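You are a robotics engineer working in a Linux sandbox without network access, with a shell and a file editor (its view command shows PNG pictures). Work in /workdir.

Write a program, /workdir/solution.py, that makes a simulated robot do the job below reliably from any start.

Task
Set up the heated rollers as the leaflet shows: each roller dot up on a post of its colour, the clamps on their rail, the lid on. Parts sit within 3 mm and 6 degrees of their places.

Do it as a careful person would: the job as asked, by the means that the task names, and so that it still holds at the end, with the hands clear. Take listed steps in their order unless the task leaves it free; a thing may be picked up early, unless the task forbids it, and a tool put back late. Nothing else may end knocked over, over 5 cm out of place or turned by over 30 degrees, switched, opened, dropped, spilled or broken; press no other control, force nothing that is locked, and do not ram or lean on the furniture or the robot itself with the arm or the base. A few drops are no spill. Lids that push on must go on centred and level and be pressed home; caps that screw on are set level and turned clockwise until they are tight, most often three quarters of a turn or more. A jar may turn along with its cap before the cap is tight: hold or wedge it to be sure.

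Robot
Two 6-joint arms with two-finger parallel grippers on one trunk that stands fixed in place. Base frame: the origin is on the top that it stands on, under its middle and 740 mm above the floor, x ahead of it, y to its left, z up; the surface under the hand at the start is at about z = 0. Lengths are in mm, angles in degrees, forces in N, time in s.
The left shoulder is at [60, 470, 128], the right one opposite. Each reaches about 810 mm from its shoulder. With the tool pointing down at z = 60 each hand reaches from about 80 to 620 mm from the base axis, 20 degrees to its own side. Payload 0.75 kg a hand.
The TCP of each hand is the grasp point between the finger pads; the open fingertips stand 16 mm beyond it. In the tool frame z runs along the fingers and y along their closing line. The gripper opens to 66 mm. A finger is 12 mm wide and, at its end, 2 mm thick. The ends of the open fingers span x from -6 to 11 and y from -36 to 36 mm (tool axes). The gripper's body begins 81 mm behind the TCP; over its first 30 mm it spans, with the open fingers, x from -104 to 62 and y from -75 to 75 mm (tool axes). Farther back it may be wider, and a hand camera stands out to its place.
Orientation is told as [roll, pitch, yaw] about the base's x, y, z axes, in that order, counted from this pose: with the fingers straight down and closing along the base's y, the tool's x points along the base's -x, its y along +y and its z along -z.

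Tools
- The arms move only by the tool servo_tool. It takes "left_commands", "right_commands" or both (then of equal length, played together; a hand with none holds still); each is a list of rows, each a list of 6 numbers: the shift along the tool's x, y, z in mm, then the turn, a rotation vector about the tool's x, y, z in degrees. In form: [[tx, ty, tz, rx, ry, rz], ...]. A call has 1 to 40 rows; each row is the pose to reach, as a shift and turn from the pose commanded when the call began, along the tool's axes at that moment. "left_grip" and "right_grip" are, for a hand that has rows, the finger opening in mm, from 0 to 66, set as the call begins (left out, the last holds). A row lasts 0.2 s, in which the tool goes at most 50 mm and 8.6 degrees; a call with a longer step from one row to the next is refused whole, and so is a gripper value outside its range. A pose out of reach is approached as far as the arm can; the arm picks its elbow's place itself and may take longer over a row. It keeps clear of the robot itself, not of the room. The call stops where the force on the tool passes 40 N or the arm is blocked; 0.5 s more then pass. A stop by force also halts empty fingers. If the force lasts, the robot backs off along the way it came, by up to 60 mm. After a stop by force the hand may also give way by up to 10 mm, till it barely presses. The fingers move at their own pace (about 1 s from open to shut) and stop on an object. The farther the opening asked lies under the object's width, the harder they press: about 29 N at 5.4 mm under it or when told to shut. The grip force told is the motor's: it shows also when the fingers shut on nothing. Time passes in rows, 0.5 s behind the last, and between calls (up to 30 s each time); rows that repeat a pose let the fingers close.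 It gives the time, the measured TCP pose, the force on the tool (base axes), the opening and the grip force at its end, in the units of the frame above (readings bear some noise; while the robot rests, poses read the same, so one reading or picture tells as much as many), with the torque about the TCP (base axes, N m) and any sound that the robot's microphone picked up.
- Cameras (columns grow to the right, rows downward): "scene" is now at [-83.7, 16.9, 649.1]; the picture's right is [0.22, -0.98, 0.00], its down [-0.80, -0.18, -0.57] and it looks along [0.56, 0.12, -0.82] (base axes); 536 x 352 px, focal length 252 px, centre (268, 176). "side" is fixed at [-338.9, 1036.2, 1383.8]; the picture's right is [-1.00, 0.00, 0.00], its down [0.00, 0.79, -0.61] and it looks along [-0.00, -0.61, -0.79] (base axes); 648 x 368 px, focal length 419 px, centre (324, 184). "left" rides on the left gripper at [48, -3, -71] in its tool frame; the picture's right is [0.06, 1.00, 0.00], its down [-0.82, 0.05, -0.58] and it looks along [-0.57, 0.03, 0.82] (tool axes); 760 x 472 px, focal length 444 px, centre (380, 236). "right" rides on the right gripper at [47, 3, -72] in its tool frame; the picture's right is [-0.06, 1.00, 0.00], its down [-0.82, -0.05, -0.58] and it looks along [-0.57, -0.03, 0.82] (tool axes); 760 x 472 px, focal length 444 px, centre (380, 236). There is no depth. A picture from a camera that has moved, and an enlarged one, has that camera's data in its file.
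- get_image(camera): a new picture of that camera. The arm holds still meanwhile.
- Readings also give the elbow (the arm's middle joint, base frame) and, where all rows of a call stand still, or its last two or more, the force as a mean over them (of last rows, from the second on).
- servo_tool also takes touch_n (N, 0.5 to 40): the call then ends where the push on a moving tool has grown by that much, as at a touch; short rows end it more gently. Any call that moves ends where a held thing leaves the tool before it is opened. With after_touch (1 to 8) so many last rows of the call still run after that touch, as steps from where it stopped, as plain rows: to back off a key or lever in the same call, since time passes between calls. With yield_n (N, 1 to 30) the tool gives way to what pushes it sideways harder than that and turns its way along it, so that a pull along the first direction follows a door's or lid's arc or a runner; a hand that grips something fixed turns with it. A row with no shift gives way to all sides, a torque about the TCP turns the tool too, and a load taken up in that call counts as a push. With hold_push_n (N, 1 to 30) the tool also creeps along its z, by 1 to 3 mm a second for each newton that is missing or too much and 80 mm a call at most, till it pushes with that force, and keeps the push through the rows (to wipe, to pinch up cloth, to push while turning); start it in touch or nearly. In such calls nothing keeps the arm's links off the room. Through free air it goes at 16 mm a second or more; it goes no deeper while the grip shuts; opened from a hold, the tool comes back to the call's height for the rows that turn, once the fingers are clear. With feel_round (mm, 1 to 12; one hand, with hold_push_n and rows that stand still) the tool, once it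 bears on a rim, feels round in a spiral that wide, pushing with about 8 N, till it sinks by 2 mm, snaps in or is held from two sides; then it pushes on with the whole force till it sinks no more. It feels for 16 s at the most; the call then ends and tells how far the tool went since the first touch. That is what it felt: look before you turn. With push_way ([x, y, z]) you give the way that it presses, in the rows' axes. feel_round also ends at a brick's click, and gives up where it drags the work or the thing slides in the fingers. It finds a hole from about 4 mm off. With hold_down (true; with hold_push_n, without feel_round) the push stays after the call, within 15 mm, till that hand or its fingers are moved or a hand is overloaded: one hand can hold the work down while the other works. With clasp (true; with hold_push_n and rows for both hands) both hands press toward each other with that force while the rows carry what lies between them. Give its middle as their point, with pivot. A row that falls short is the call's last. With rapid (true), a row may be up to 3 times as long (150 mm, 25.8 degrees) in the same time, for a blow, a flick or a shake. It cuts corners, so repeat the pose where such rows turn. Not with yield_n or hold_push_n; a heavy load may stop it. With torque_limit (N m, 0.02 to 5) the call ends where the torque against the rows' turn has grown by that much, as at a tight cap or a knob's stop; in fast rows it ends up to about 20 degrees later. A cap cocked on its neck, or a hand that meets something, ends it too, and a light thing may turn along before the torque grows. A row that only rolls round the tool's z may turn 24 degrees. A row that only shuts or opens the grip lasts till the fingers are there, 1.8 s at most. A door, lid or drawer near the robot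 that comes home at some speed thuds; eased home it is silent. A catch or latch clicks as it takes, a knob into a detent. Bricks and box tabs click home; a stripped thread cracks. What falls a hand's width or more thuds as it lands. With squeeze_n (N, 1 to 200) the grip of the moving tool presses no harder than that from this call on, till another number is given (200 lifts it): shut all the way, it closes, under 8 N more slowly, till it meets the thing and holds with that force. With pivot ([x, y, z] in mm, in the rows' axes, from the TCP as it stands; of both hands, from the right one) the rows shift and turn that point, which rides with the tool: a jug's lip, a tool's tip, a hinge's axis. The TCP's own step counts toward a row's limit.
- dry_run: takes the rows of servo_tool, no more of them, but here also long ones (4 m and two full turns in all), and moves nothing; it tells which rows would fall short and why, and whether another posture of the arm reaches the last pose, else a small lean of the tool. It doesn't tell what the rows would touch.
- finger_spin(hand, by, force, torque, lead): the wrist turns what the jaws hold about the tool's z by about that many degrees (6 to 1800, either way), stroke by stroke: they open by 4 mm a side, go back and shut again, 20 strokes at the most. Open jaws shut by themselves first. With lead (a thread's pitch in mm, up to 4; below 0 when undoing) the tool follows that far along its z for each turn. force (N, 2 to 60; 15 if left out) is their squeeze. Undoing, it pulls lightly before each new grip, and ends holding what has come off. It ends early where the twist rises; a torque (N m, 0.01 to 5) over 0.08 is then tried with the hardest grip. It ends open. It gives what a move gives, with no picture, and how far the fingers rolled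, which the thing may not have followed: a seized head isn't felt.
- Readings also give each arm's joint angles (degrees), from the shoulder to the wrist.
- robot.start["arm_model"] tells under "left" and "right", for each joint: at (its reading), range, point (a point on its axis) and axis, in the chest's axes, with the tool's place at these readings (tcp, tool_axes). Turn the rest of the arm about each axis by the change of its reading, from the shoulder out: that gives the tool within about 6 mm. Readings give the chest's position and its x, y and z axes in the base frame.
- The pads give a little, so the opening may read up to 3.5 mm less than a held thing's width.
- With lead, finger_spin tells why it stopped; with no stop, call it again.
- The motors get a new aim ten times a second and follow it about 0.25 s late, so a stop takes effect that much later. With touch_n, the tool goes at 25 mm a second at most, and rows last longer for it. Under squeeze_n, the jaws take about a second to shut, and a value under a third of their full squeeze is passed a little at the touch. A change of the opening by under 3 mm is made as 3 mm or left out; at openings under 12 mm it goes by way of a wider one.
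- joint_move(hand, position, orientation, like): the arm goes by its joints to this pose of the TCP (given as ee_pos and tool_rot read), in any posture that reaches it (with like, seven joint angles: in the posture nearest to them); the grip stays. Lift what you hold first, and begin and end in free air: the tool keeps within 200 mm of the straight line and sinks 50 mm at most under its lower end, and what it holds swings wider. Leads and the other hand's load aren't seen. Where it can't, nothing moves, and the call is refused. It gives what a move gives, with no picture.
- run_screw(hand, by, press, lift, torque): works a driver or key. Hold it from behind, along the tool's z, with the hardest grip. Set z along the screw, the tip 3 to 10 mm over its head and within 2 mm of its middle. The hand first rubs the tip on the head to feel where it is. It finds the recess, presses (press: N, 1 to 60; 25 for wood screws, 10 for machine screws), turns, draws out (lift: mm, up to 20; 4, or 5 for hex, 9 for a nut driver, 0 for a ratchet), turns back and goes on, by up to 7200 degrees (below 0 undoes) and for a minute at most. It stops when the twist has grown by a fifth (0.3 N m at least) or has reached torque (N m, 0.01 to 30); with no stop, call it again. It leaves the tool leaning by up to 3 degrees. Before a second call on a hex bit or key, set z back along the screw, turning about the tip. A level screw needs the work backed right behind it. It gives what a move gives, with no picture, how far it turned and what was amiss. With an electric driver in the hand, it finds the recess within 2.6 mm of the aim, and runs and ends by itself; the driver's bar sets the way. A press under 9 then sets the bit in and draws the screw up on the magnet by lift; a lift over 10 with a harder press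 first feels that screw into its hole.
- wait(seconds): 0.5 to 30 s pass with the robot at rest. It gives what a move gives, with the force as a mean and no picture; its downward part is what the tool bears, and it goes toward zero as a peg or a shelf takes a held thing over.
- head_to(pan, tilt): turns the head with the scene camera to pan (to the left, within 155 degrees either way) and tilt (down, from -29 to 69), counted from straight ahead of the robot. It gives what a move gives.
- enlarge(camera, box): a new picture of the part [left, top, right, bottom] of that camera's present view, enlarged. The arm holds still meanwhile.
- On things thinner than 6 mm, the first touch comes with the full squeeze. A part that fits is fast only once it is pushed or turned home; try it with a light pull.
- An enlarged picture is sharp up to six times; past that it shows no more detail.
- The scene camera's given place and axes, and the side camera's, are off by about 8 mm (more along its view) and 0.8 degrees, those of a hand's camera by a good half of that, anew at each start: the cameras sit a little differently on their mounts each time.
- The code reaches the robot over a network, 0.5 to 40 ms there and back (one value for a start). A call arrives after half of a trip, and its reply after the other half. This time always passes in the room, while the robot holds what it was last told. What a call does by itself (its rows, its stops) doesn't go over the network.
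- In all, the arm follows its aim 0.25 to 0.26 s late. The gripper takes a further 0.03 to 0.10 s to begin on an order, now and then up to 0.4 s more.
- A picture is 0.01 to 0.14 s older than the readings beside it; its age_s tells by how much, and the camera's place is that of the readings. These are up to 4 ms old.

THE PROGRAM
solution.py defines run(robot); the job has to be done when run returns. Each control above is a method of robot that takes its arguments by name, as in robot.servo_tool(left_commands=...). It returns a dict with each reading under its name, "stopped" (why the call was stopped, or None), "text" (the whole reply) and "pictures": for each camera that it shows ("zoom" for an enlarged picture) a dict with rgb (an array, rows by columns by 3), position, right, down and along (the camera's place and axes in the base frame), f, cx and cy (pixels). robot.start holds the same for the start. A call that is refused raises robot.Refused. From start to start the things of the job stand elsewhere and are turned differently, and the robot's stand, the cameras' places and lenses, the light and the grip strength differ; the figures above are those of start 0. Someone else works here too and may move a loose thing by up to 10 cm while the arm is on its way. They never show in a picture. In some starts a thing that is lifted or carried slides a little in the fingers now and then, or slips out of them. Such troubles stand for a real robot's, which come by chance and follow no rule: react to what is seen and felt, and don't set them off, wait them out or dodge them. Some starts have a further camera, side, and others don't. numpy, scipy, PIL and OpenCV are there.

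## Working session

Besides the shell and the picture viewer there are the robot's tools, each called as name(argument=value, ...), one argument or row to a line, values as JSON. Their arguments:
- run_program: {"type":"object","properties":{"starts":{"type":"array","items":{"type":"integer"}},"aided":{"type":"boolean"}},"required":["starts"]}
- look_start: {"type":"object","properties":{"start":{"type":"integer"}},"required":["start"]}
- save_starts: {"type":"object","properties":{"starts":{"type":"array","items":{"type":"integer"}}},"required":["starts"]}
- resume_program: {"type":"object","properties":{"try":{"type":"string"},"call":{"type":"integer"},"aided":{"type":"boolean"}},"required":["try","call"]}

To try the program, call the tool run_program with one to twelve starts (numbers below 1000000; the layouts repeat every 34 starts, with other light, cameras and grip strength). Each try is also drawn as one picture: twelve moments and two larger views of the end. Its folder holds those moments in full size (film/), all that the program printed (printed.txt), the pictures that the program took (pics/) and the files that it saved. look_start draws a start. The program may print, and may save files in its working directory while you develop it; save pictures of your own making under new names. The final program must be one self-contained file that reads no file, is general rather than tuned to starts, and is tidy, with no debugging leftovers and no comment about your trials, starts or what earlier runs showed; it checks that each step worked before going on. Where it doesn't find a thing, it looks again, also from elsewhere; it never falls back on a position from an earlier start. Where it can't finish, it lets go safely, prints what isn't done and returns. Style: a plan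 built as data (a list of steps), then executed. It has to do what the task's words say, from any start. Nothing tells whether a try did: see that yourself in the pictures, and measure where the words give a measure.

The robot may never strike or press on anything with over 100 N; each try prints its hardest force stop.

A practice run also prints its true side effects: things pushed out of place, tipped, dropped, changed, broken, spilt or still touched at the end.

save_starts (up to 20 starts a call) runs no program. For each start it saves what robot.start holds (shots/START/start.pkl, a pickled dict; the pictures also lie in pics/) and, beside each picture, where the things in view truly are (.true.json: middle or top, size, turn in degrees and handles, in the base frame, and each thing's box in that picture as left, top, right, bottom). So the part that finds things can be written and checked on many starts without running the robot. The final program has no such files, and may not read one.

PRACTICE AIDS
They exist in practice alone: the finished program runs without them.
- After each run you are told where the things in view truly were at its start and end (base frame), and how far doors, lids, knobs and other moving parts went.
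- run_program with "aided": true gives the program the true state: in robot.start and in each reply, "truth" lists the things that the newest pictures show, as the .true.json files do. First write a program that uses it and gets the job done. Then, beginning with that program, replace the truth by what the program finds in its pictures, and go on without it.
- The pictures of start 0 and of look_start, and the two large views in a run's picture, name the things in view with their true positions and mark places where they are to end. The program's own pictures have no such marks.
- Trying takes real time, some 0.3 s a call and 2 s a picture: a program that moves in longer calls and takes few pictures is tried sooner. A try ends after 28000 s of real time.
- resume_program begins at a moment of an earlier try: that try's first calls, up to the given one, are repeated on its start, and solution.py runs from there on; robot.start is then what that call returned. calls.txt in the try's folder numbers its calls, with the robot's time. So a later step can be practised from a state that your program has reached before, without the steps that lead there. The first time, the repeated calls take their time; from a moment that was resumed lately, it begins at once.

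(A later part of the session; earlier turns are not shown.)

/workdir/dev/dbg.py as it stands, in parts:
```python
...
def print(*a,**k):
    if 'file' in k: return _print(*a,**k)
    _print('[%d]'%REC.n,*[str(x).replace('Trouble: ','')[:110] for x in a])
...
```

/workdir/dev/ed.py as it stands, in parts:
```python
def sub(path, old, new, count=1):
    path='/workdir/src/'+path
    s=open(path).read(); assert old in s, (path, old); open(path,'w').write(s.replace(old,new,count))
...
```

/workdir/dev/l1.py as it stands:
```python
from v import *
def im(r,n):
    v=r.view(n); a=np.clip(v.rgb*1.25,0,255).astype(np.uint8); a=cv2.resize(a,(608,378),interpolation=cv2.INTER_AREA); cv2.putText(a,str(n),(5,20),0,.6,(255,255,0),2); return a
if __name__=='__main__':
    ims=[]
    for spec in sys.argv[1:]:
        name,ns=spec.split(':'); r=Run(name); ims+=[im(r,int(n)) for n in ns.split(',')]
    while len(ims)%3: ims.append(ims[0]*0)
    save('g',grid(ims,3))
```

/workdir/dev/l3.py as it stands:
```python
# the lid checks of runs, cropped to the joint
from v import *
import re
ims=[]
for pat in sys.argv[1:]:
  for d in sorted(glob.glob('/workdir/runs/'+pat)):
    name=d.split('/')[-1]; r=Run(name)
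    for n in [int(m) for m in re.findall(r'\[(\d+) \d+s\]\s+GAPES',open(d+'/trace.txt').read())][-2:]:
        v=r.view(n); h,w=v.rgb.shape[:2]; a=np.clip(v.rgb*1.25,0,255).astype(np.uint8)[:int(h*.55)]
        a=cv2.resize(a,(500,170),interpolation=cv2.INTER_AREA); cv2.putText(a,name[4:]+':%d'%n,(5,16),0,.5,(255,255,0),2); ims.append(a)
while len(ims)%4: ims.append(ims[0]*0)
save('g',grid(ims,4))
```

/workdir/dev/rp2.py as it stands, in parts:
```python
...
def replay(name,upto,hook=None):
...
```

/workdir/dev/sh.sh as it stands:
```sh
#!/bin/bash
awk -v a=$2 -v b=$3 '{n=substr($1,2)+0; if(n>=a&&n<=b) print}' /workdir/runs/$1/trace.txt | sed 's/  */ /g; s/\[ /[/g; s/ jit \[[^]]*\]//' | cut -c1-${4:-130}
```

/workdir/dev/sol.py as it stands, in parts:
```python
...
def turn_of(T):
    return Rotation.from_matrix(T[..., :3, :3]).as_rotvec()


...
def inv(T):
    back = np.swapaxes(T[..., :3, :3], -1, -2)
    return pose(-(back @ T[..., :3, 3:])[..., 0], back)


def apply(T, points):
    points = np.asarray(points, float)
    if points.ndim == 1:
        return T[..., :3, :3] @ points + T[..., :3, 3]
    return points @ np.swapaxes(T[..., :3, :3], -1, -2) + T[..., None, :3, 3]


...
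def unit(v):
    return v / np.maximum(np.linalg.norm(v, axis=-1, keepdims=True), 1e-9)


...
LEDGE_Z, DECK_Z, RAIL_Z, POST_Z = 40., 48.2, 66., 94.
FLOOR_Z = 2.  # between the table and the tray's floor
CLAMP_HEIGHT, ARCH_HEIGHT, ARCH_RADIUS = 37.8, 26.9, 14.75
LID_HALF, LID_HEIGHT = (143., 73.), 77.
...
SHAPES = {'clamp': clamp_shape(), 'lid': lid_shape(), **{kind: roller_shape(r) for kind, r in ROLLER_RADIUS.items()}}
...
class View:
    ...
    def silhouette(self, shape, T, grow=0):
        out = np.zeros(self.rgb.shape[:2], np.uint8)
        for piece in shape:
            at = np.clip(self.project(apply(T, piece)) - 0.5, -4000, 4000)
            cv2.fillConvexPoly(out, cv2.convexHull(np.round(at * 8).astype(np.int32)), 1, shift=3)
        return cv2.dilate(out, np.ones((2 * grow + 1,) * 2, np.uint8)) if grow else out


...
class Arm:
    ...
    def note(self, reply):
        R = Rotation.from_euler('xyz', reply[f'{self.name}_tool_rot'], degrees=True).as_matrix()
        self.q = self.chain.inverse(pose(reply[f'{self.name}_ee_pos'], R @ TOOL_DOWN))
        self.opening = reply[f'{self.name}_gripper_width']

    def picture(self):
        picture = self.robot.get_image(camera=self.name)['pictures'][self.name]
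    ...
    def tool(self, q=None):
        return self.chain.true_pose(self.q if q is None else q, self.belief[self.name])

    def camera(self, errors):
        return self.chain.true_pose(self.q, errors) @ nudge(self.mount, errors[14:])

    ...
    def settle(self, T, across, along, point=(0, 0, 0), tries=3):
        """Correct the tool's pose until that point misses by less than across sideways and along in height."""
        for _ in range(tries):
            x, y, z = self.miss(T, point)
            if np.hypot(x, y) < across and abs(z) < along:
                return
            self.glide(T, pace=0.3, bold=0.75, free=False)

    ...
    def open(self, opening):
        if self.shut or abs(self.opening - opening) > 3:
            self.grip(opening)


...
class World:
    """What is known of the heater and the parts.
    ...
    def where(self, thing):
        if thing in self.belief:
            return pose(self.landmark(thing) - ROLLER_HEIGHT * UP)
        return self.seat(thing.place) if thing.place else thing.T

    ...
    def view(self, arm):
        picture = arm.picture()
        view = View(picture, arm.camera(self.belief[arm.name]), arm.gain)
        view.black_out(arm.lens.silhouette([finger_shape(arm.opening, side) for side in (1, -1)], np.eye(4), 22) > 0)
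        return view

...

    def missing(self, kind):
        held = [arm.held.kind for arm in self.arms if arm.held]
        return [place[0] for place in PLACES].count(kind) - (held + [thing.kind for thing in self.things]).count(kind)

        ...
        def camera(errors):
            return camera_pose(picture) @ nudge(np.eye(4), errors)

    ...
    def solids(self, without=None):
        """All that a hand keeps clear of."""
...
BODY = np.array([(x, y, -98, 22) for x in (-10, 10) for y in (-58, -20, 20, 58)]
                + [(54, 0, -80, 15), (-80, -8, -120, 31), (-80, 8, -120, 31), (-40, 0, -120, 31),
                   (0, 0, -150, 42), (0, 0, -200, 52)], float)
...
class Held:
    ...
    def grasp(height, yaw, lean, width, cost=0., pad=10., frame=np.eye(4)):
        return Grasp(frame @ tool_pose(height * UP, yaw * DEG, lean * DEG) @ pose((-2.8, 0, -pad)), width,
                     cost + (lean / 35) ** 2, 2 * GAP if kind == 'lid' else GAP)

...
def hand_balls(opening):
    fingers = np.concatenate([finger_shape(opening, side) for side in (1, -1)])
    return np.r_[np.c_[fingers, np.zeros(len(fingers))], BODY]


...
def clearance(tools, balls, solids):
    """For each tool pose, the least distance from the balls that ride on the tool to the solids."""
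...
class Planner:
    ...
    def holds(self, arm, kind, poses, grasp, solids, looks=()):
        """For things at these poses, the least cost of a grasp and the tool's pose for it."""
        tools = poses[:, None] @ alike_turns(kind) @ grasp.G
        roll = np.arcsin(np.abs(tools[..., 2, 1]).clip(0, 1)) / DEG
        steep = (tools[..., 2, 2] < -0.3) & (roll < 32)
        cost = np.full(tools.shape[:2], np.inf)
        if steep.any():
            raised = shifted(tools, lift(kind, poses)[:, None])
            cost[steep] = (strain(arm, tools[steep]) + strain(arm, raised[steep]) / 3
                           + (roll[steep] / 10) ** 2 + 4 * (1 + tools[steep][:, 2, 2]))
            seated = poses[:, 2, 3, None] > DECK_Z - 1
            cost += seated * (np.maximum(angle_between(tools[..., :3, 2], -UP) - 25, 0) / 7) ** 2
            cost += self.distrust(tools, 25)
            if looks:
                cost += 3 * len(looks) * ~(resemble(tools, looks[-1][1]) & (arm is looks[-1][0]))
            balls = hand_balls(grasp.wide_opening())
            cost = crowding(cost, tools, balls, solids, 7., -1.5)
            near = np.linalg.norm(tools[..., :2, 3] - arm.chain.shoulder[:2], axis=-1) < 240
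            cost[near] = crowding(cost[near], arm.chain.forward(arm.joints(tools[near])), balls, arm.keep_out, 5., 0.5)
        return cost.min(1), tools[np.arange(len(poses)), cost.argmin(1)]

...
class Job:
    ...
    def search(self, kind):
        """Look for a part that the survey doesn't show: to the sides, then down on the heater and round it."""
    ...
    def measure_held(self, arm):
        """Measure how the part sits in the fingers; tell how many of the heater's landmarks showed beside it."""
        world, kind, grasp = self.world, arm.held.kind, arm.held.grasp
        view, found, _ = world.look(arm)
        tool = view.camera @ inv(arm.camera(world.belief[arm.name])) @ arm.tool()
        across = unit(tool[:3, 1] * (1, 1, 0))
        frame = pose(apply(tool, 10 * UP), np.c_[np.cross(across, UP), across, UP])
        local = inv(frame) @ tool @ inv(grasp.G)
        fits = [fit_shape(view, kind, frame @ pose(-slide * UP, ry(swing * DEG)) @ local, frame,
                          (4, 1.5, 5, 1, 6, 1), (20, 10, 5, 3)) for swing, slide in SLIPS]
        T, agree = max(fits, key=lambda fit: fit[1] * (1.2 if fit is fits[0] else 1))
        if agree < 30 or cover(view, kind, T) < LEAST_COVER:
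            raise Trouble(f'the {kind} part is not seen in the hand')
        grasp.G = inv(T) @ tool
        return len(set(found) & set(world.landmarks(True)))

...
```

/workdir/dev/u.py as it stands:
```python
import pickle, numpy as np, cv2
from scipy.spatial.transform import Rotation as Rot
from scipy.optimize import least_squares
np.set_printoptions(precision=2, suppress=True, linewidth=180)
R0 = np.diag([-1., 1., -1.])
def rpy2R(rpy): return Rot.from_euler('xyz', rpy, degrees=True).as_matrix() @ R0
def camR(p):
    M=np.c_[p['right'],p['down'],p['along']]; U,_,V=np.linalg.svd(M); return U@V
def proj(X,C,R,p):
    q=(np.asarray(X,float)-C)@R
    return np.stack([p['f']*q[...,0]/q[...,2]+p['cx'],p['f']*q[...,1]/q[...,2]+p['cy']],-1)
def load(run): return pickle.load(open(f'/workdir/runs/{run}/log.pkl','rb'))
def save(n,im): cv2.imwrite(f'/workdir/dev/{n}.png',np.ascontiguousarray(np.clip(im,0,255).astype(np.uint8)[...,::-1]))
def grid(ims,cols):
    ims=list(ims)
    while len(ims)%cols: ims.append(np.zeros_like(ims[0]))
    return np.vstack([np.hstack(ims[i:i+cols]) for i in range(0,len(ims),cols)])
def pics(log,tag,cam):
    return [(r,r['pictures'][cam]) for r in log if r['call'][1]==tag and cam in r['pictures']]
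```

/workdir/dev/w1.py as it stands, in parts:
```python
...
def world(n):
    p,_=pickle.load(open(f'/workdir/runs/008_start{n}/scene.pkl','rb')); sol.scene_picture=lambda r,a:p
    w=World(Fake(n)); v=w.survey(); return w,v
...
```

```bash
cd /workdir; for s in 82:310 83:352 84:289 86:413 87:297; do r=${s%:*}; n=${s#*:}; echo == $r; sh dev/sh.sh 032_start$r $((n-5)) $((n+12)) 260 | grep "PICK\|cover\|SURVEY" | sed 's/scene \[[^]]*\]//; s/array//g' | cut -c1-220; done; echo; grep -h -A1 "SLIP" runs/02[5-9]*/trace.txt runs/03*/trace.txt | grep -v "^--" | paste - - | cut -c1-150
```

```text
== 82
[307 413s] cover 0.80
[307 413s] PICK ('clamp', 109.0, -46.5) r at [348.2 -371.9 2.8] lean 11 w 3.0
[310 418s] cover 0.01
[320 424s] SURVEY H [272.6 0.9 9.3] missing {}  [('clamp', ([203.4, -252.2, 2. ])), ('clamp', ([464.9, -369. , 2. ])), ('clamp', ([387.4, -307.7, 2. ])), ('clamp', ([407.3, -371.4, 2. ])), ('lid', ([363
[320 424s] PICK ('clamp', 109.0, -46.5) r at [387.4 -307.7 2. ] lean 10 w 3.0
[322 429s] cover 0.92
[322 429s] PICK ('clamp', 109.0, -46.5) r at [387.5 -308.2 4.3] lean 11 w 3.0
== 83
[350 556s] cover 0.91
[350 556s] PICK ('clamp', 109.0, -46.5) l at [135.5 1.8 1.7] lean 2 w 3.0
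[352 559s] cover 0.01
[360 566s] SURVEY H [319.9 50.4 98.7] missing {}  [('clamp', ([171.7, -54.7, 2. ])), ('clamp', ([406.6, -379.9, 2. ])), ('clamp', ([347.2, -378.9, 2. ])), ('clamp', ([464.3, -379.8, 2. ])), ('lid', ([
[360 566s] PICK ('clamp', 109.0, -46.5) l at [171.7 -54.7 2. ] lean 0 w 3.0
[362 572s] cover 0.93
[362 572s] PICK ('clamp', 109.0, -46.5) l at [172.7 -54.2 2. ] lean 1 w 3.0
== 84
[284 411s] SURVEY H [318.1 48. 50.7] missing {}  [('clamp', ([451.6, -384.4, 2. ])), ('clamp', ([336.1, -382.6, 2. ])), ('clamp', ([394.1, -383.5, 2. ])), ('clamp', ([277.3, -382.5, 2. ])), ('lid', ([34
[284 411s] PICK ('clamp', 109.0, -46.5) r at [336.1 -382.6 2. ] lean 0 w 3.0
[287 417s] cover 0.83
[287 417s] PICK ('clamp', 109.0, -46.5) r at [334.8 -382. 3.7] lean 0 w 3.0
[289 421s] cover 0.01
[299 427s] SURVEY H [318. 48. 50.7] missing {}  [('clamp', ([394. , -383.4, 2. ])), ('clamp', ([451.6, -384.4, 2. ])), ('clamp', ([385.1, -307.4, 2. ])), ('clamp', ([277.2, -382.5, 2. ])), ('lid', ([345
[299 427s] PICK ('clamp', 109.0, -46.5) r at [385.1 -307.4 2. ] lean 0 w 3.0
[301 432s] cover 0.93
[301 432s] PICK ('clamp', 109.0, -46.5) r at [383.2 -305.7 4.4] lean 2 w 3.0
== 86
[409 638s] cover 0.90
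[409 638s] PICK ('clamp', 109.0, 15.5) l at [135.6 -24.3 1.3] lean 2 w 3.0
[413 643s] cover 0.01
[423 650s] SURVEY H [216.9 78.9 135.6] missing {}  [('clamp', ([163.3, -92.6, 2. ])), ('clamp', ([346. , -383.4, 2. ])), ('lid', ([361.6, 408.5, -0.1]))]
[423 650s] PICK ('clamp', 109.0, 15.5) l at [163.3 -92.6 2. ] lean 10 w 3.0
[425 657s] cover 0.89
[425 657s] PICK ('clamp', 109.0, 15.5) l at [164.3 -92.9 1.1] lean 10 w 3.0
== 87
[292 393s] SURVEY H [315.1 26.2 28.3] missing {}  [('clamp', ([453.5, -379.3, 2. ])), ('clamp', ([338.2, -381.5, 2. ])), ('clamp', ([191.4, -333.1, 2. ])), ('clamp', ([396.2, -380.9, 2. ])), ('lid', ([
[292 393s] PICK ('clamp', 109.0, -46.5) r at [338.2 -381.5 2. ] lean 0 w 3.0
[295 399s] cover 0.84
[295 399s] PICK ('clamp', 109.0, -46.5) r at [337.2 -380.2 3.3] lean 1 w 3.0
[297 402s] cover 0.01
[307 409s] SURVEY H [315.1 26.2 28.3] missing {}  [('clamp', ([453.5, -379.2, 2. ])), ('clamp', ([191.2, -332.7, 2. ])), ('clamp', ([380.1, -320.6, 2. ])), ('clamp', ([396. , -380.7, 2. ])), ('lid', ([
[307 409s] PICK ('clamp', 109.0, -46.5) r at [380.1 -320.6 2. ] lean 0 w 3.0
[309 414s] cover 0.91
[309 414s] PICK ('clamp', 109.0, -46.5) r at [379.4 -319.8 4.2] lean 1 w 3.0

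[440 681s]   SLIP (0, 8) first 125	[440 681s]   fit clamp agree 148 d [ 0.2 -0.2 -0.2] [0.3 1.2 0.4] at [389.1  69.9  96.2]
[478 745s]   SLIP (25, 0) first 93	[478 745s]   fit clamp agree 107 d [-0.3  0.2  1.1] [0.2 3.2 1. ] at [400.3  99.3  99.8]
[303 446s]   SLIP (38, 8) first 131	[303 446s]   fit clamp agree 149 d [-0.  -0.   0.1] [1.1 0.5 0.8] at [364.1 -53.1 193.5]
[325 477s]   SLIP (25, 0) first 149	[325 477s]   fit clamp agree 171 d [-1.6 -0.3  1.7] [ 0.7 -1.2  0. ] at [381.9  -1.2 135.5]
[348 521s]   SLIP (25, 0) first 158	[348 521s]   fit clamp agree 182 d [ 0.1  0.3 -0.7] [-0.3  0.2  0.3] at [376.7 -24.3 130.4]
[350 524s]   SLIP (-25, 0) first 156	[350 524s]   fit clamp agree 180 d [-1.7 -0.   1.3] [-0.  -1.5 -0.2] at [402.1  51.3 100.9]
[364 500s]   SLIP (-12, 8) first 48	[364 500s]   fit clamp agree 54 d [-0.9 -0.1 -0. ] [-0.  -4.4  0.6] at [352.5 -20.1 190.2]
[360 545s]   SLIP (25, 8) first 132	[360 545s]   fit clamp agree 150 d [-0.1  0.2 -0.9] [-0.4  0.2  0.3] at [301.3 157.7 190.8]
[429 677s]   SLIP (25, 0) first 129	[429 677s]   fit clamp agree 150 d [-0.2  0.2 -1.2] [-0.4  0.1  0.1] at [265.4 152.5 168.3]
[129 205s]   SLIP (-25, 0) first 101	[129 205s]   fit pink agree 133 d [ 0.3  0.1 -0.1] [-0.2  0.2  0.1] at [334.7 138.8 140.1]
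[209 324s]   SLIP (-12, 0) first 93	[209 324s]   fit teal agree 206 d [-0.2 -0.1 -0.1] [-0.2 -0.7 -0. ] at [233.2  84.9 131.7]
[429 648s]   SLIP (38, 0) first 95	[429 648s]   fit clamp agree 107 d [ 2.1 -0.6 -2.4] [ 1.  13.  -0.4] at [391.8 122.1 194.7]
[224 392s]   SLIP (-25, 0) first 108	[224 392s]   fit pink agree 154 d [ 0.9  0.2 -0.4] [-0.1 -0.5  0.1] at [353.7 237.3 127.6]
[92 166s]   SLIP (-38, 0) first 106	[92 166s]   fit purple agree 148 d [-0.6  0.7  0.8] [ 0.  -0.9  0.2] at [313.1 212.  121.9]
[32 58s]   SLIP (-38, 0) first 119	[32 58s]   fit purple agree 161 d [ 1.1 -0.  -0.1] [-0.1 -0.9 -0. ] at [184.5  55.2 144.4]
[34 62s]   SLIP (-38, 0) first 115	[34 62s]   fit purple agree 156 d [-0.1 -0.   0. ] [ 0.1  0.  -0.1] at [195.5 168.7 136. ]
[50 84s]   SLIP (-12, 0) first 138	[50 84s]   fit purple agree 249 d [-0.3 -0.   0.7] [-0.1 -0.8 -0.1] at [233.1  35.  146.3]
[44 62s]   SLIP (-38, 0) first 102	[44 62s]   fit purple agree 163 d [-0.2 -0.   0. ] [ 0.  -0.9 -0.2] at [332.6 276.9 157.7]
[78 127s]   SLIP (-38, 0) first 101	[78 127s]   fit purple agree 199 d [-1.4  0.1  1.4] [ 0.2 -0.7 -0.2] at [270.8  58.7 144.2]
[80 130s]   SLIP (-38, 0) first 79	[80 130s]   fit purple agree 185 d [ 0.5 -0.1 -0.2] [-0.3 -0.3  0.1] at [310.1 166.6 130.6]
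[250 422s]   SLIP (-12, 0) first 77	[250 422s]   fit teal agree 152 d [-7.   0.2  2.5] [-1.   0.9  0. ] at [181.5 153.9 147.6]
[252 424s]   SLIP (-12, 0) first 92	[252 424s]   fit teal agree 212 d [ 8.5 -0.  -2. ] [ 0.1 -1.8 -0. ] at [234.4 178.  135.8]
[304 412s]   SLIP (38, 0) first 95	[304 412s]   fit clamp agree 115 d [ 0.6 -0.1 -1.1] [-0.   2.7 -0.1] at [216.8  43.6  95.1]
[405 691s]   SLIP (38, 8) first 139	[405 691s]   fit clamp agree 177 d [-1.6 -0.4 -2.5] [ 1.2 39.6 -0. ] at [178.4 -81.   72.5]
[112 165s]   SLIP (-38, 0) first 104	[112 165s]   fit purple agree 211 d [ 0.3  0.  -0. ] [-0.1  0.3  0. ] at [315.8 135.8 146.5]
[144 241s]   SLIP (-25, 0) first 105	[144 241s]   fit pink agree 147 d [ 2.2  0.2 -1.3] [ 0.6 -0.8 -0. ] at [297.6 177.5 144.2]
[284 462s]   SLIP (-25, 0) first 101	[284 462s]   fit teal agree 144 d [ 0.6 -0.  -0.1] [-0.1 -0.4 -0.1] at [285.5 168.3 145. ]
[115 177s]   SLIP (-38, 0) first 107	[115 177s]   fit purple agree 163 d [ 0.9 -0.  -0.1] [ 0.  -0.8 -0.1] at [292.5 170.3 145.8]
[117 179s]   SLIP (-38, 0) first 110	[117 179s]   fit purple agree 152 d [-0.2  0.   0.1] [-0.1 -0.3 -0. ] at [297.4 145.9 136.6]
[278 477s]   SLIP (-12, 0) first 72	[278 477s]   fit teal agree 131 d [-0.1  0.1  0.5] [-0.  -1.4  0. ] at [336.  140.  143.4]
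[175 275s]   SLIP (-25, 0) first 99	[175 275s]   fit pink agree 214 d [ 0.5  0.  -0. ] [0.1 0.5 0. ] at [348.7  57.5 138. ]
[183 316s]   SLIP (-38, 0) first 65	[183 316s]   fit pink agree 215 d [  0.4   0.  -15.4] [ 0.1 -0.4 -0.3] at [188.7  -1.9  67.1]
[498 862s]   SLIP (25, 0) first 88	[498 862s]   fit clamp agree 135 d [ 2.5  0.3 -1.6] [-0.3 27.9 -0.2] at [305.  250.5 101.2]
[220 372s]   SLIP (-25, 8) first 97	[220 372s]   fit pink agree 125 d [ 0.1 -0.2 -4.5] [0.4 1.8 0.1] at [341.  271.1 122. ]
[229 351s]   SLIP (-12, 0) first 69	[229 351s]   fit teal agree 109 d [-1.7 -0.1  0.8] [-0.  -4.1  0. ] at [334.9 141.4 144.3]
[351 482s]   SLIP (38, 0) first 43	[351 482s]   fit clamp agree 53 d [-1.9 -0.5 -7.6] [ 1.1 39.6  3.6] at [240.7 -79.9  96.7]
[363 496s]   SLIP (-38, 8) first 43	[363 496s]   fit clamp agree 56 d [-6.3  1.   2.7] [  0.6 -37.7  -1.8] at [241.8 -82.3 196.6]
[303 479s]   SLIP (-25, 0) first 91	[303 479s]   fit teal agree 138 d [ 4.2  0.2 -0.7] [ 0.  3. -0.] at [401.2   8.1 156.1]
[35 56s]   SLIP (-38, 0) first 106	[35 56s]   fit purple agree 202 d [ 0.3  0.1 -0.1] [-0.   0.2  0. ] at [384.9 138.9 136.3]
```

```bash
cd /workdir/dev; python l3.py '032_*'; cp g.png g3.png; python v.py 032_start81 40 349 351 363; cp g.png g2.png; python l1.py 032_start83:277,279,296,298
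```

```text
(no output)
```

View /workdir/dev/g3.png

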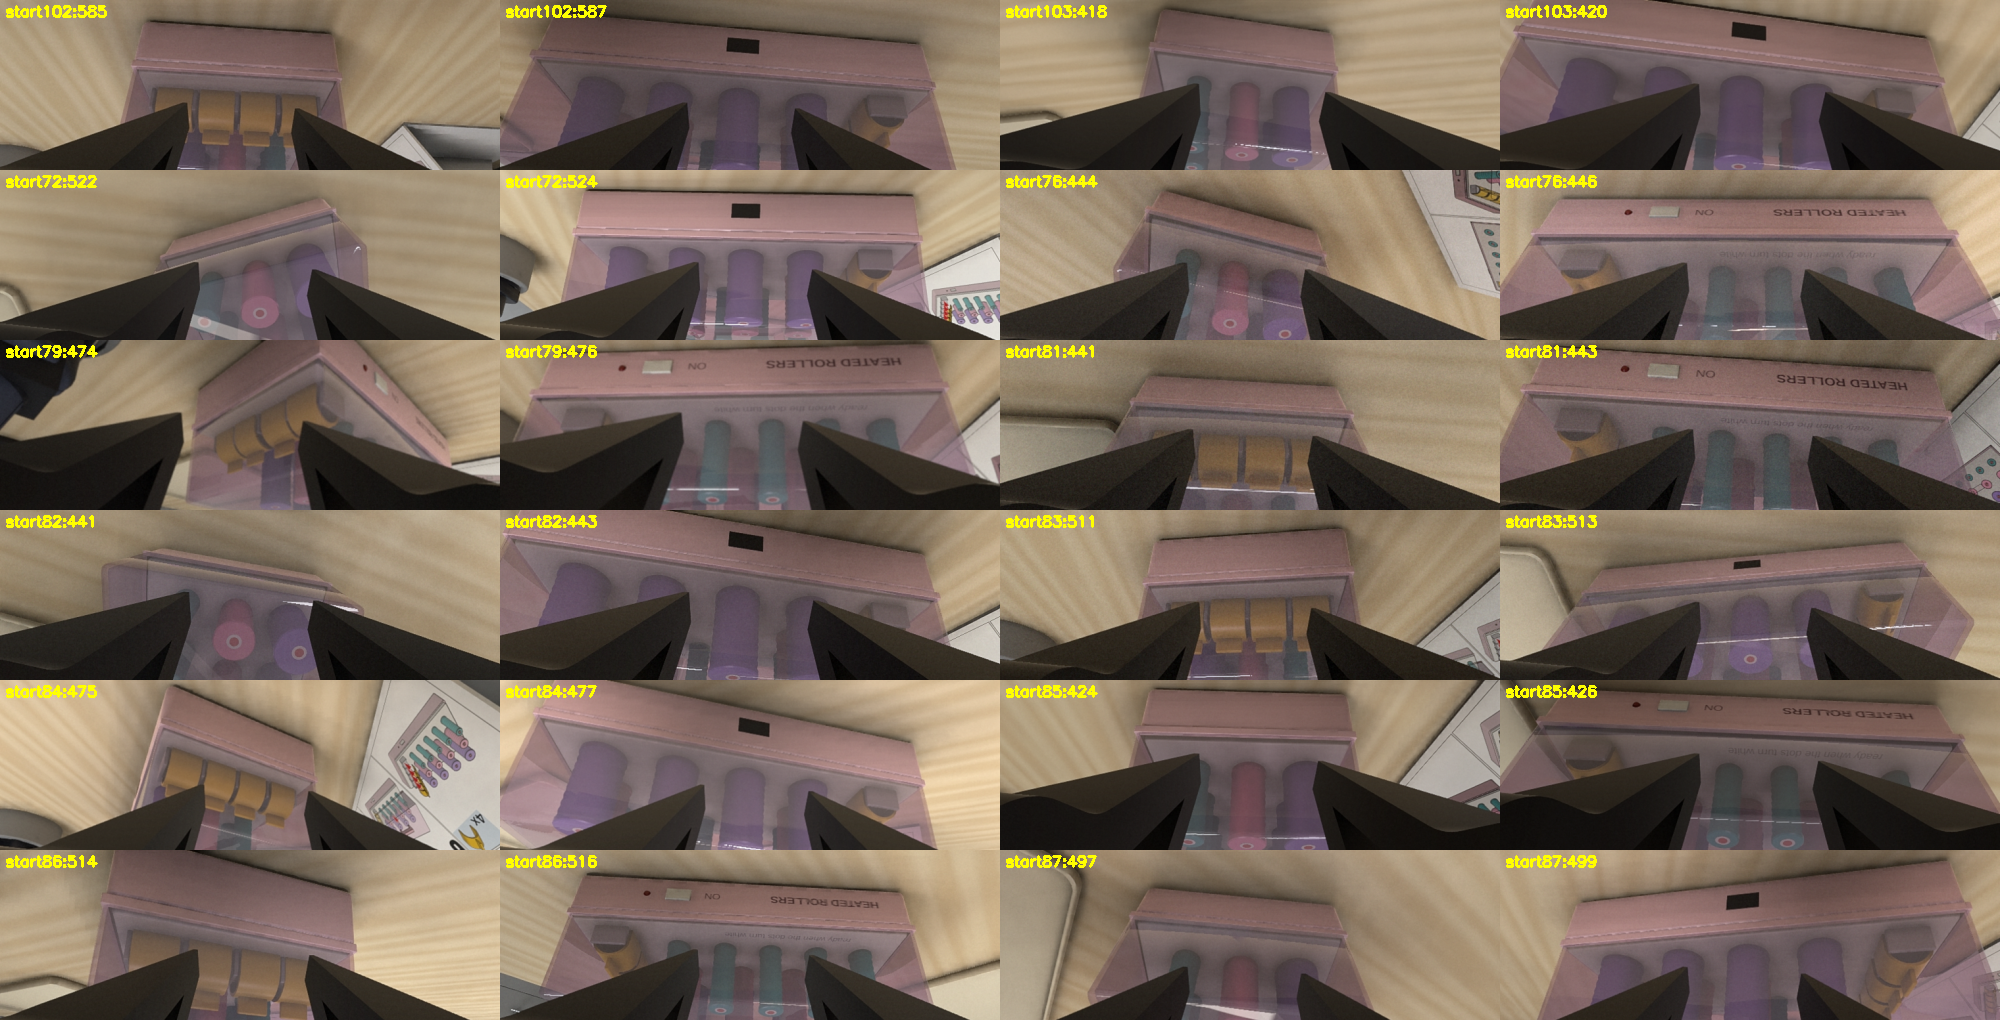

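View /workdir/dev/g2.png

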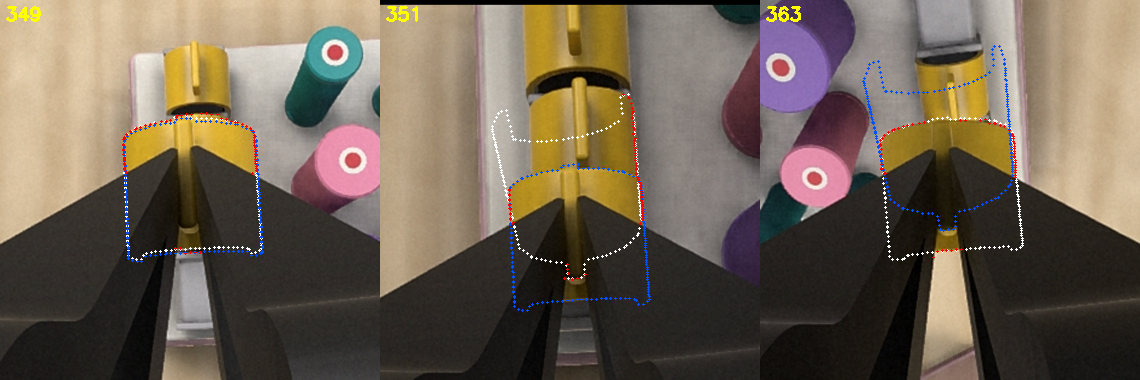

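View /workdir/dev/g.png

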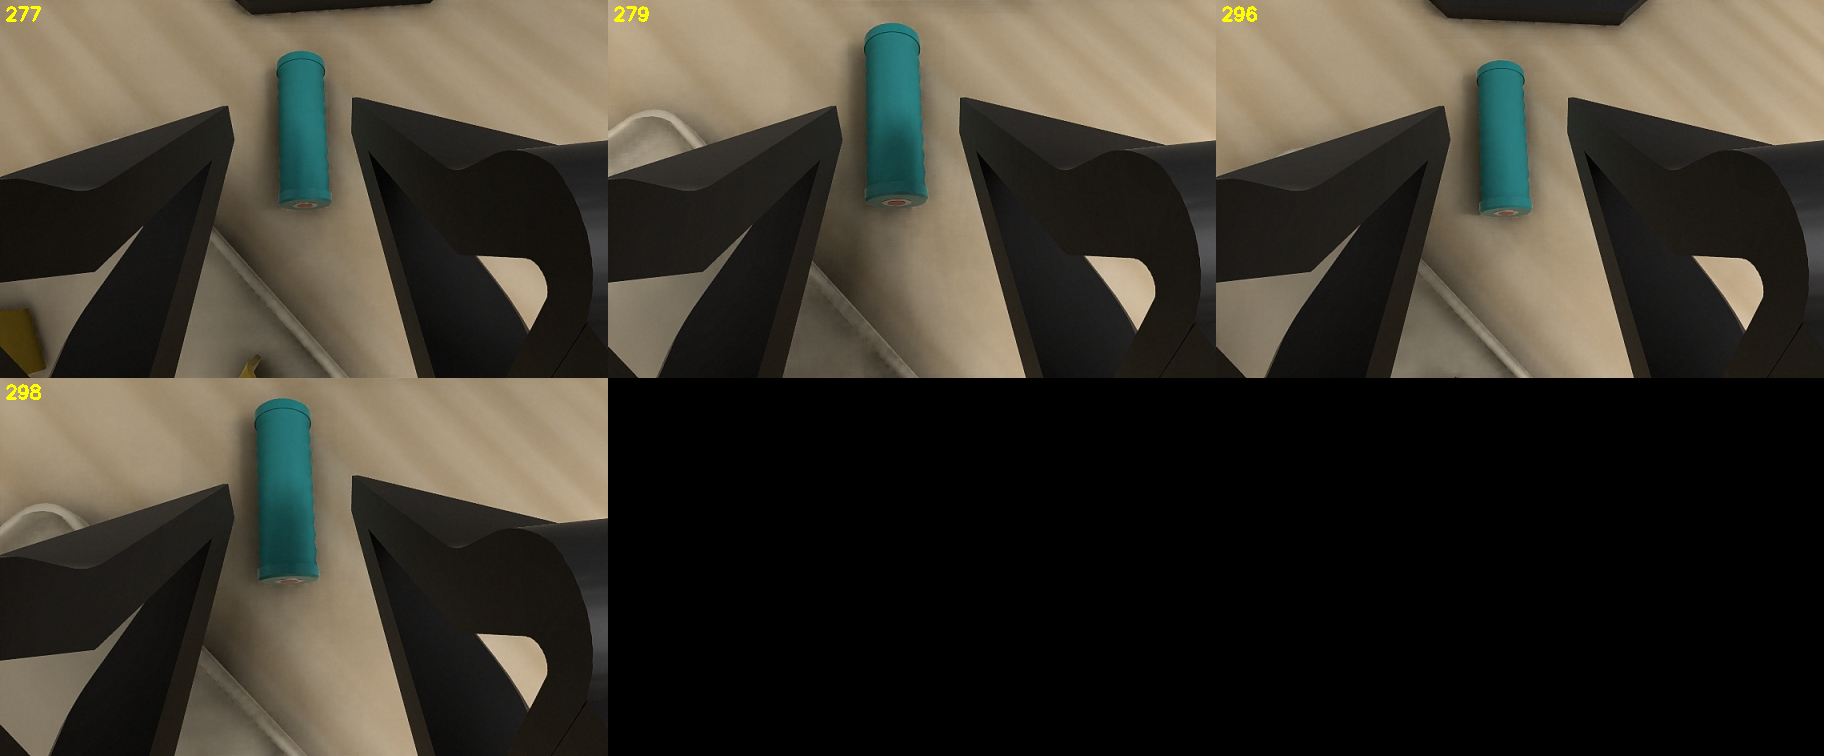

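```bash
cd /workdir/dev; cat > t83.py <<'E'
from rp2 import *
np.set_printoptions(precision=1,suppress=True,linewidth=200)
m,j=replay('032_start83',281); w=j.world; a=w.arms[0]
T=a.tool(); print(T)
B=m.hand_balls(a.opening); P=m.apply(T,B[:,:3])
for b,p in zip(B,P):
    if p[2]-b[3]<22: print(b,p,'low %.1f'%(p[2]-b[3]),'clear %.1f'%m.clearance(T[None],b[None],w.solids()[1:])[0])
print([(t.kind,t.T[:3,3]) for t in w.things if not t.place])
print('camera',a.camera(w.belief['right'])[:3,3])
E
python t83.py; ls ../runs/032_start83/film; cat ../shots/83/pics/000_scene.true.json | python -c "
import json,sys
for t in json.load(sys.stdin)['things']: print(t['name'],t['centre'],t['size'],t['yaw'])" | tail -4
```

```text
[[  -0.4   -0.7   -0.6  215. ]
 [  -0.5    0.7   -0.5 -338.7]
 [   0.8    0.1   -0.6   20.7]
 [   0.     0.     0.     1. ]]
[-1.7 16.5 16.5  0. ] [ 194.2 -335.2   10.6] low 10.6 clear 6.4
[-2.6 16.5 11.   0. ] [ 197.6 -331.8   13.5] low 13.5 clear 6.1
[-3.5 16.5  6.   0. ] [ 200.8 -328.8   16.1] low 16.1 clear 6.3
[-4.4 16.5  1.   0. ] [ 203.9 -325.8   18.7] low 18.7 clear 6.9
[-5.4 16.5 -5.   0. ] [ 207.7 -322.2   21.8] low 21.8 clear 9.2
[-1.7 19.7 16.5  0. ] [ 191.8 -333.    11. ] low 11.0 clear 9.6
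[-2.6 21.5 11.   0. ] [ 193.9 -328.5   14.1] low 14.1 clear 11.1
[-3.5 23.1  6.   0. ] [ 195.9 -324.4   16.8] low 16.8 clear 12.9
[-4.4 24.7  1.   0. ] [ 197.8 -320.3   19.6] low 19.6 clear 14.9
[ 8.1 16.5 16.5  0. ] [ 190.5 -340.5   18. ] low 18.0 clear 6.7
[ 8.1 19.7 16.5  0. ] [ 188.1 -338.4   18.4] low 18.4 clear 9.8
[ -1.7 -16.5  16.5   0. ] [ 218.5 -357.2    6.7] low 6.7 clear 6.2
[ -2.6 -16.5  11.    0. ] [ 221.9 -353.8    9.6] low 9.6 clear 5.9
[ -3.5 -16.5   6.    0. ] [ 225.1 -350.8   12.2] low 12.2 clear 6.0
[ -4.4 -16.5   1.    0. ] [ 228.2 -347.8   14.8] low 14.8 clear 6.6
[ -5.4 -16.5  -5.    0. ] [ 232.  -344.2   17.9] low 17.9 clear 9.0
[ -6.3 -16.5 -10.    0. ] [ 235.1 -341.2   20.5] low 20.5 clear 12.7
[ -1.7 -19.7  16.5   0. ] [ 220.8 -359.3    6.4] low 6.4 clear 9.3
[ -2.6 -21.5  11.    0. ] [ 225.6 -357.2    9. ] low 9.0 clear 10.9
[ -3.5 -23.1   6.    0. ] [ 229.9 -355.2   11.4] low 11.4 clear 12.6
[ -4.4 -24.7   1.    0. ] [ 234.3 -353.3   13.8] low 13.8 clear 14.6
[ -5.4 -26.7  -5.    0. ] [ 239.5 -351.    16.7] low 16.7 clear 17.9
[ -6.3 -28.3 -10.    0. ] [ 243.8 -349.    19.1] low 19.1 clear 21.6
[ -7.1 -29.9 -15.    0. ] [ 248.1 -347.1   21.5] low 21.5 clear 25.8
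[  8.1 -16.5  16.5   0. ] [ 214.8 -362.5   14.1] low 14.1 clear 6.4
[  9.5 -16.5  11.    0. ] [ 217.4 -360.4   18.7] low 18.7 clear 8.2
[  8.1 -19.7  16.5   0. ] [ 217.2 -364.6   13.7] low 13.7 clear 9.6
[  9.5 -21.5  11.    0. ] [ 221.1 -363.8   18.2] low 18.2 clear 12.7
[ -80.   -8. -120.   31.] [ 318.5 -239.3   37.4] low 6.4 clear 23.0
[ -80.    8. -120.   31.] [ 306.7 -228.6   39.3] low 8.3 clear 24.9
[('teal', array([ 174.6, -381.9,   11.5])), ('clamp', array([ 273. , -294.5,    2. ])), ('clamp', array([ 341.6, -383.1,    2. ])), ('clamp', array([ 399.9, -382.8,    2. ])), ('clamp', array([ 456.2, -383. ,    2. ])), ('lid', array([350.8, 404.9,  -0.1]))]
camera [ 236.3 -320.   101.8]
00_0s.png
01_40s.png
02_77s.png
03_116s.png
04_170s.png
05_238s.png
06_304s.png
07_427s.png
08_554s.png
09_665s.png
10_783s.png
11_839s.png
small teal hair roller [397.0, -335.0, 35.0] [21.0, 21.0, 62.0] 90.0
small teal hair roller [397.0, -185.0, 35.0] [21.0, 21.0, 62.0] 90.0
yellow roller clamp [271.0, -295.0, 23.0] [30.0, 26.0, 38.0] -75.0
yellow roller clamp [339.0, -383.0, 23.0] [30.0, 26.0, 38.0] -15.0
```

```bash
cd /workdir/dev; cp -r ../src bak/src_032; python - <<'E'
from ed import *
sub('00_head.py',"FLOOR_Z = 2.  # between the table and the tray's floor\n","FLOOR_Z, TRAY_RIM_Z = 2., 10.  # the former lies between the table and the tray's floor\n")
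sub('50_plan.py',"""        steep = (tools[..., 2, 2] < -0.3) & (roll < 32)
""","""        body_z = (apply(tools, BODY[:, :3])[..., 2] - BODY[:, 3]).min(-1)
        steep = (tools[..., 2, 2] < -0.3) & (roll < 32) & (body_z > TRAY_RIM_Z)
""")
sub('30_arm.py',"""        self.opening = reply[f'{self.name}_gripper_width']
""","""        self.opening = reply[f'{self.name}_gripper_width']
        self.pressing = reply[f'{self.name}_force'][2] > 12
""")
sub('30_arm.py',"""            if np.hypot(x, y) < across and abs(z) < along:
""","""            if self.pressing or (np.hypot(x, y) < across and abs(z) < along):
""")
sub('60_job.py',"""        across = unit(tool[:3, 1] * (1, 1, 0))
""","""        alike = sum(view.silhouette(SHAPES[kind], world.where(thing), 3) for thing in world.things if thing.kind == kind)
        view.rgb[(alike > 0) & (view.silhouette(SHAPES[kind], tool @ inv(grasp.G), 4) == 0)] = 0
        across = unit(tool[:3, 1] * (1, 1, 0))
""")
E
cd ..; ./build.sh dev/dbg.py; awk 'length>120' dev/sol.py; cd dev
cat > t81.py <<'E'
# replay with the run's own program; at each measure_held also run the new measure on the same state
from rp2 import *
import sol as N, copy, sys
np.set_printoptions(precision=1,suppress=True,linewidth=200)
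name=sys.argv[1]; rows=[]
def hook(m,robot):
    old=m.Job.measure_held; oldlook=m.World.look
    def mh(j,arm):
        G0=arm.held.grasp.G.copy(); saved=[]
        def look(w,a):
            r=oldlook(w,a); saved.append(r); return r
        m.World.look=look
        try: r=old(j,arm)
        finally: m.World.look=oldlook
        G1=arm.held.grasp.G.copy(); arm.held.grasp.G=G0
        m.World.look=lambda w,a: saved[0]
        ag=[]; fs=N.fit_shape
        def f(*a): x=fs(*a); ag.append(x[1]); return x
        N.fit_shape=f
        try: N.Job.measure_held(j,arm); G2=arm.held.grasp.G
        except N.Trouble as t: G2=G0; print('TROUBLE',t)
        N.fit_shape=fs; m.World.look=oldlook; arm.held.grasp.G=G1
        foot=lambda G:N.inv(G)[:3,3]
        ang=lambda A,B: np.linalg.norm(N.turn_of(N.inv(A)@B))/N.DEG
        print(robot.n,arm.held.kind,'old %.1f %.1f'%(np.linalg.norm(foot(G1)-foot(G0)),ang(G0,G1)),'new %.1f %.1f'%(np.linalg.norm(foot(G2)-foot(G0)),ang(G0,G2)),'diff %.1f'%np.linalg.norm(foot(G2)-foot(G1)),ag[0],max(ag),flush=True)
        return r
    m.Job.measure_held=mh
replay(name,10000,hook)
E
(python t81.py 032_start81 > o81.txt 2>&1 &  python t81.py 032_start102 > o102.txt 2>&1; wait); (python t81.py 032_start83 > o83.txt 2>&1 &  python t81.py 031_start78 > o78.txt 2>&1; wait); for f in o81 o102 o83 o78; do echo == $f $(wc -l < $f.txt); awk '$10>0.3 || $4>3 || $11<60 || /TROUBLE|Error/' $f.txt; done
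```

```text
        alike = sum(view.silhouette(SHAPES[kind], world.where(thing), 3) for thing in world.things if thing.kind == kind)
== o81 37
295 clamp old 3.1 0.6 new 3.1 0.6 diff 0.0 121 139
349 clamp old 0.8 0.8 new 0.8 0.5 diff 0.2 48 52
351 clamp old 23.3 39.8 new 1.3 1.6 diff 22.7 44 46
363 clamp old 22.4 37.8 new 22.4 37.8 diff 0.0 37 56
== o102 48
183 pink old 15.5 0.5 new 15.5 0.5 diff 0.0 65 215
489 clamp old 4.3 0.9 new 4.3 0.9 diff 0.0 90 92
491 clamp old 2.8 6.4 new 0.3 0.1 diff 2.8 86 87
498 clamp old 16.2 27.9 new 16.2 27.9 diff 0.0 88 135
== o83 39
265 teal old 5.2 6.2 new 5.2 6.2 diff 0.0 194 195
== o78 41
320 clamp old 3.1 0.7 new 3.1 0.7 diff 0.0 133 138
403 clamp old 3.9 2.9 new 3.9 2.9 diff 0.0 140 142
426 clamp old 6.0 12.0 new 6.1 12.1 diff 0.1 122 126
457 clamp old 5.5 1.9 new 5.5 1.9 diff 0.0 166 167
```

```bash
cd /workdir/dev; python - <<'E'
from ed import *
sub('60_job.py',"""        alike = sum(view.silhouette(SHAPES[kind], world.where(thing), 3) for thing in world.things if thing.kind == kind)
        view.rgb[(alike > 0) & (view.silhouette(SHAPES[kind], tool @ inv(grasp.G), 4) == 0)] = 0
""","""        world.hide_behind(view, kind, tool @ inv(grasp.G))
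""")
sub('40_world.py',"""    def missing(self, kind):
""",'''    def hide_behind(self, view, kind, T):
        """Black out the things of a kind where they show beside one at T, lest their edges be taken for its own."""
        beside = view.silhouette(SHAPES[kind], T, 4) == 0
        for thing in self.things:
            if thing.kind == kind:
                view.rgb[beside & (view.silhouette(SHAPES[kind], self.where(thing), 3) > 0)] = 0

    def missing(self, kind):
''')
sub('00_head.py',"FLOOR_Z, TRAY_RIM_Z = 2., 10.  # the former lies between the table and the tray's floor\n","FLOOR_Z = 2.  # between the table and the tray's floor\nTRAY_RIM_Z = 10.\n")
sub('30_arm.py','''        """Correct the tool's pose until that point misses by less than across sideways and along in height."""
''','''        """Correct the tool's pose until that point misses by less than across sideways and along in height.

        A hand that bears on something is left as it is.
        """
''')
E
cd ..; ./build.sh dev/dbg.py; awk 'length>120' dev/sol.py; python dev/lint.py; python - <<'E'
import pickle,glob,numpy as np
# how often the upward force passes 12 N after free moves
import re
v=[]
for f in glob.glob('/workdir/runs/032_*/trace.txt'):
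    for l in open(f):
        m=re.search(r'glide . z(\d+) .*F \[(.*)\]',l)
        if m: v.append((int(m[1]),float(m[2].split()[2])))
v=np.array(v); hi=v[(v[:,0]>155)]; print(len(hi),np.percentile(hi[:,1],[0,50,99,100])); print(v[v[:,1]>12])
E
sh dev/sh.sh 032_start83 250 263 150
```

```text
once ['__contains__', '__getitem__']
undefined {'refusal', 'trouble'}
611 [-5.6 -0.1  2.3  2.9]
[[ 96.   14.1]
 [ 96.   19.8]
 [103.   16.8]
 [103.   14.2]
 [102.   12.8]
 [102.   13. ]
 [ 16.   16.7]
 [ 16.   26.8]
 [107.   13.7]
 [ 99.   12.2]
 [ 92.   13.5]
 [ 98.   16.1]
 [ 98.   12.5]
 [ 98.   15.9]
 [101.   15.4]
 [140.   13.1]]
[250 380s] glide r z91 miss [0. -0.5 -0.1] rot [0.2 -0.3 -0.1] F [0.7 0.1 1.9]
[251 380s] cover 0.74
[252 382s] glide r z63 miss [-1.4 2.1 -0.4] rot [0.1 0.2 0.8] F [0.2 0.8 1.1]
[253 383s] glide r z63 miss [-0.7 -0.7 -0.9] rot [-0.1 0.1 -0.3] F [1.9 1. -1.3]
[254 384s] grip 0 -> 20.0 22.1
[255 386s] glide r z142 miss [-0.2 -2. -1.1] rot [-0.2 0.6 -0.3] F [-0.8 -0.7 -2.2]
[255 386s] PUT ('teal', 15.200000000000003, -38.0) home [352.2 71.7 106.6] lean 30
[256 391s] travel r [279. 39.6 186.6] lean 30 q [75. 26. 66. -27. 71. 55.] miss [-0.7 -0.7 0.1]
[257 391s] look r marks 7 found 6 heater 6 res 0.2/0.4 H [319.8 52.2 98.7]
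[257 391s] cover 0.81
[257 391s] fit teal agree 209 d [-0.3 0.2 -0. ] [0. -0.6 -0.1] at [282.1 41. 159.1]
[258 394s] glide r z165 miss [-0.7 -0.6 -4.8] rot [-0.4 0.2 0. ] F [4.1 8.2 1. ]
[259 394s] look r marks 2 found 0 heater 0 res 0.0/0.0 H [319.8 52.2 98.7]
[259 394s] cover 0.79
[259 394s] fit teal agree 204 d [0.1 -0. -0.1] [0. 0.1 -0.1] at [354.6 72.1 132.4]
[260 395s] glide r z163 miss [0.3 -0.5 -1.3] rot [-0.3 -0. -0.2] F [2. 5.1 -0.4]
[261 397s] glide r z141 miss [0. 0.2 10.5] rot [0.9 -0.4 -0.2] F [1.3 5.9 4. ]
[262 401s] FEEL ['uch: [1.5, 0.1, -13.6]'] : it sank and bears again, or is held from two sides; the co [354.7 72.3 137.5] F [0.3 -0.4 -1.1]
[263 403s] glide r z192 miss [-0.4 -0.1 -2.7] rot [-0.1 0.3 0.3] F [-3.3 -7.3 -3.4]
```

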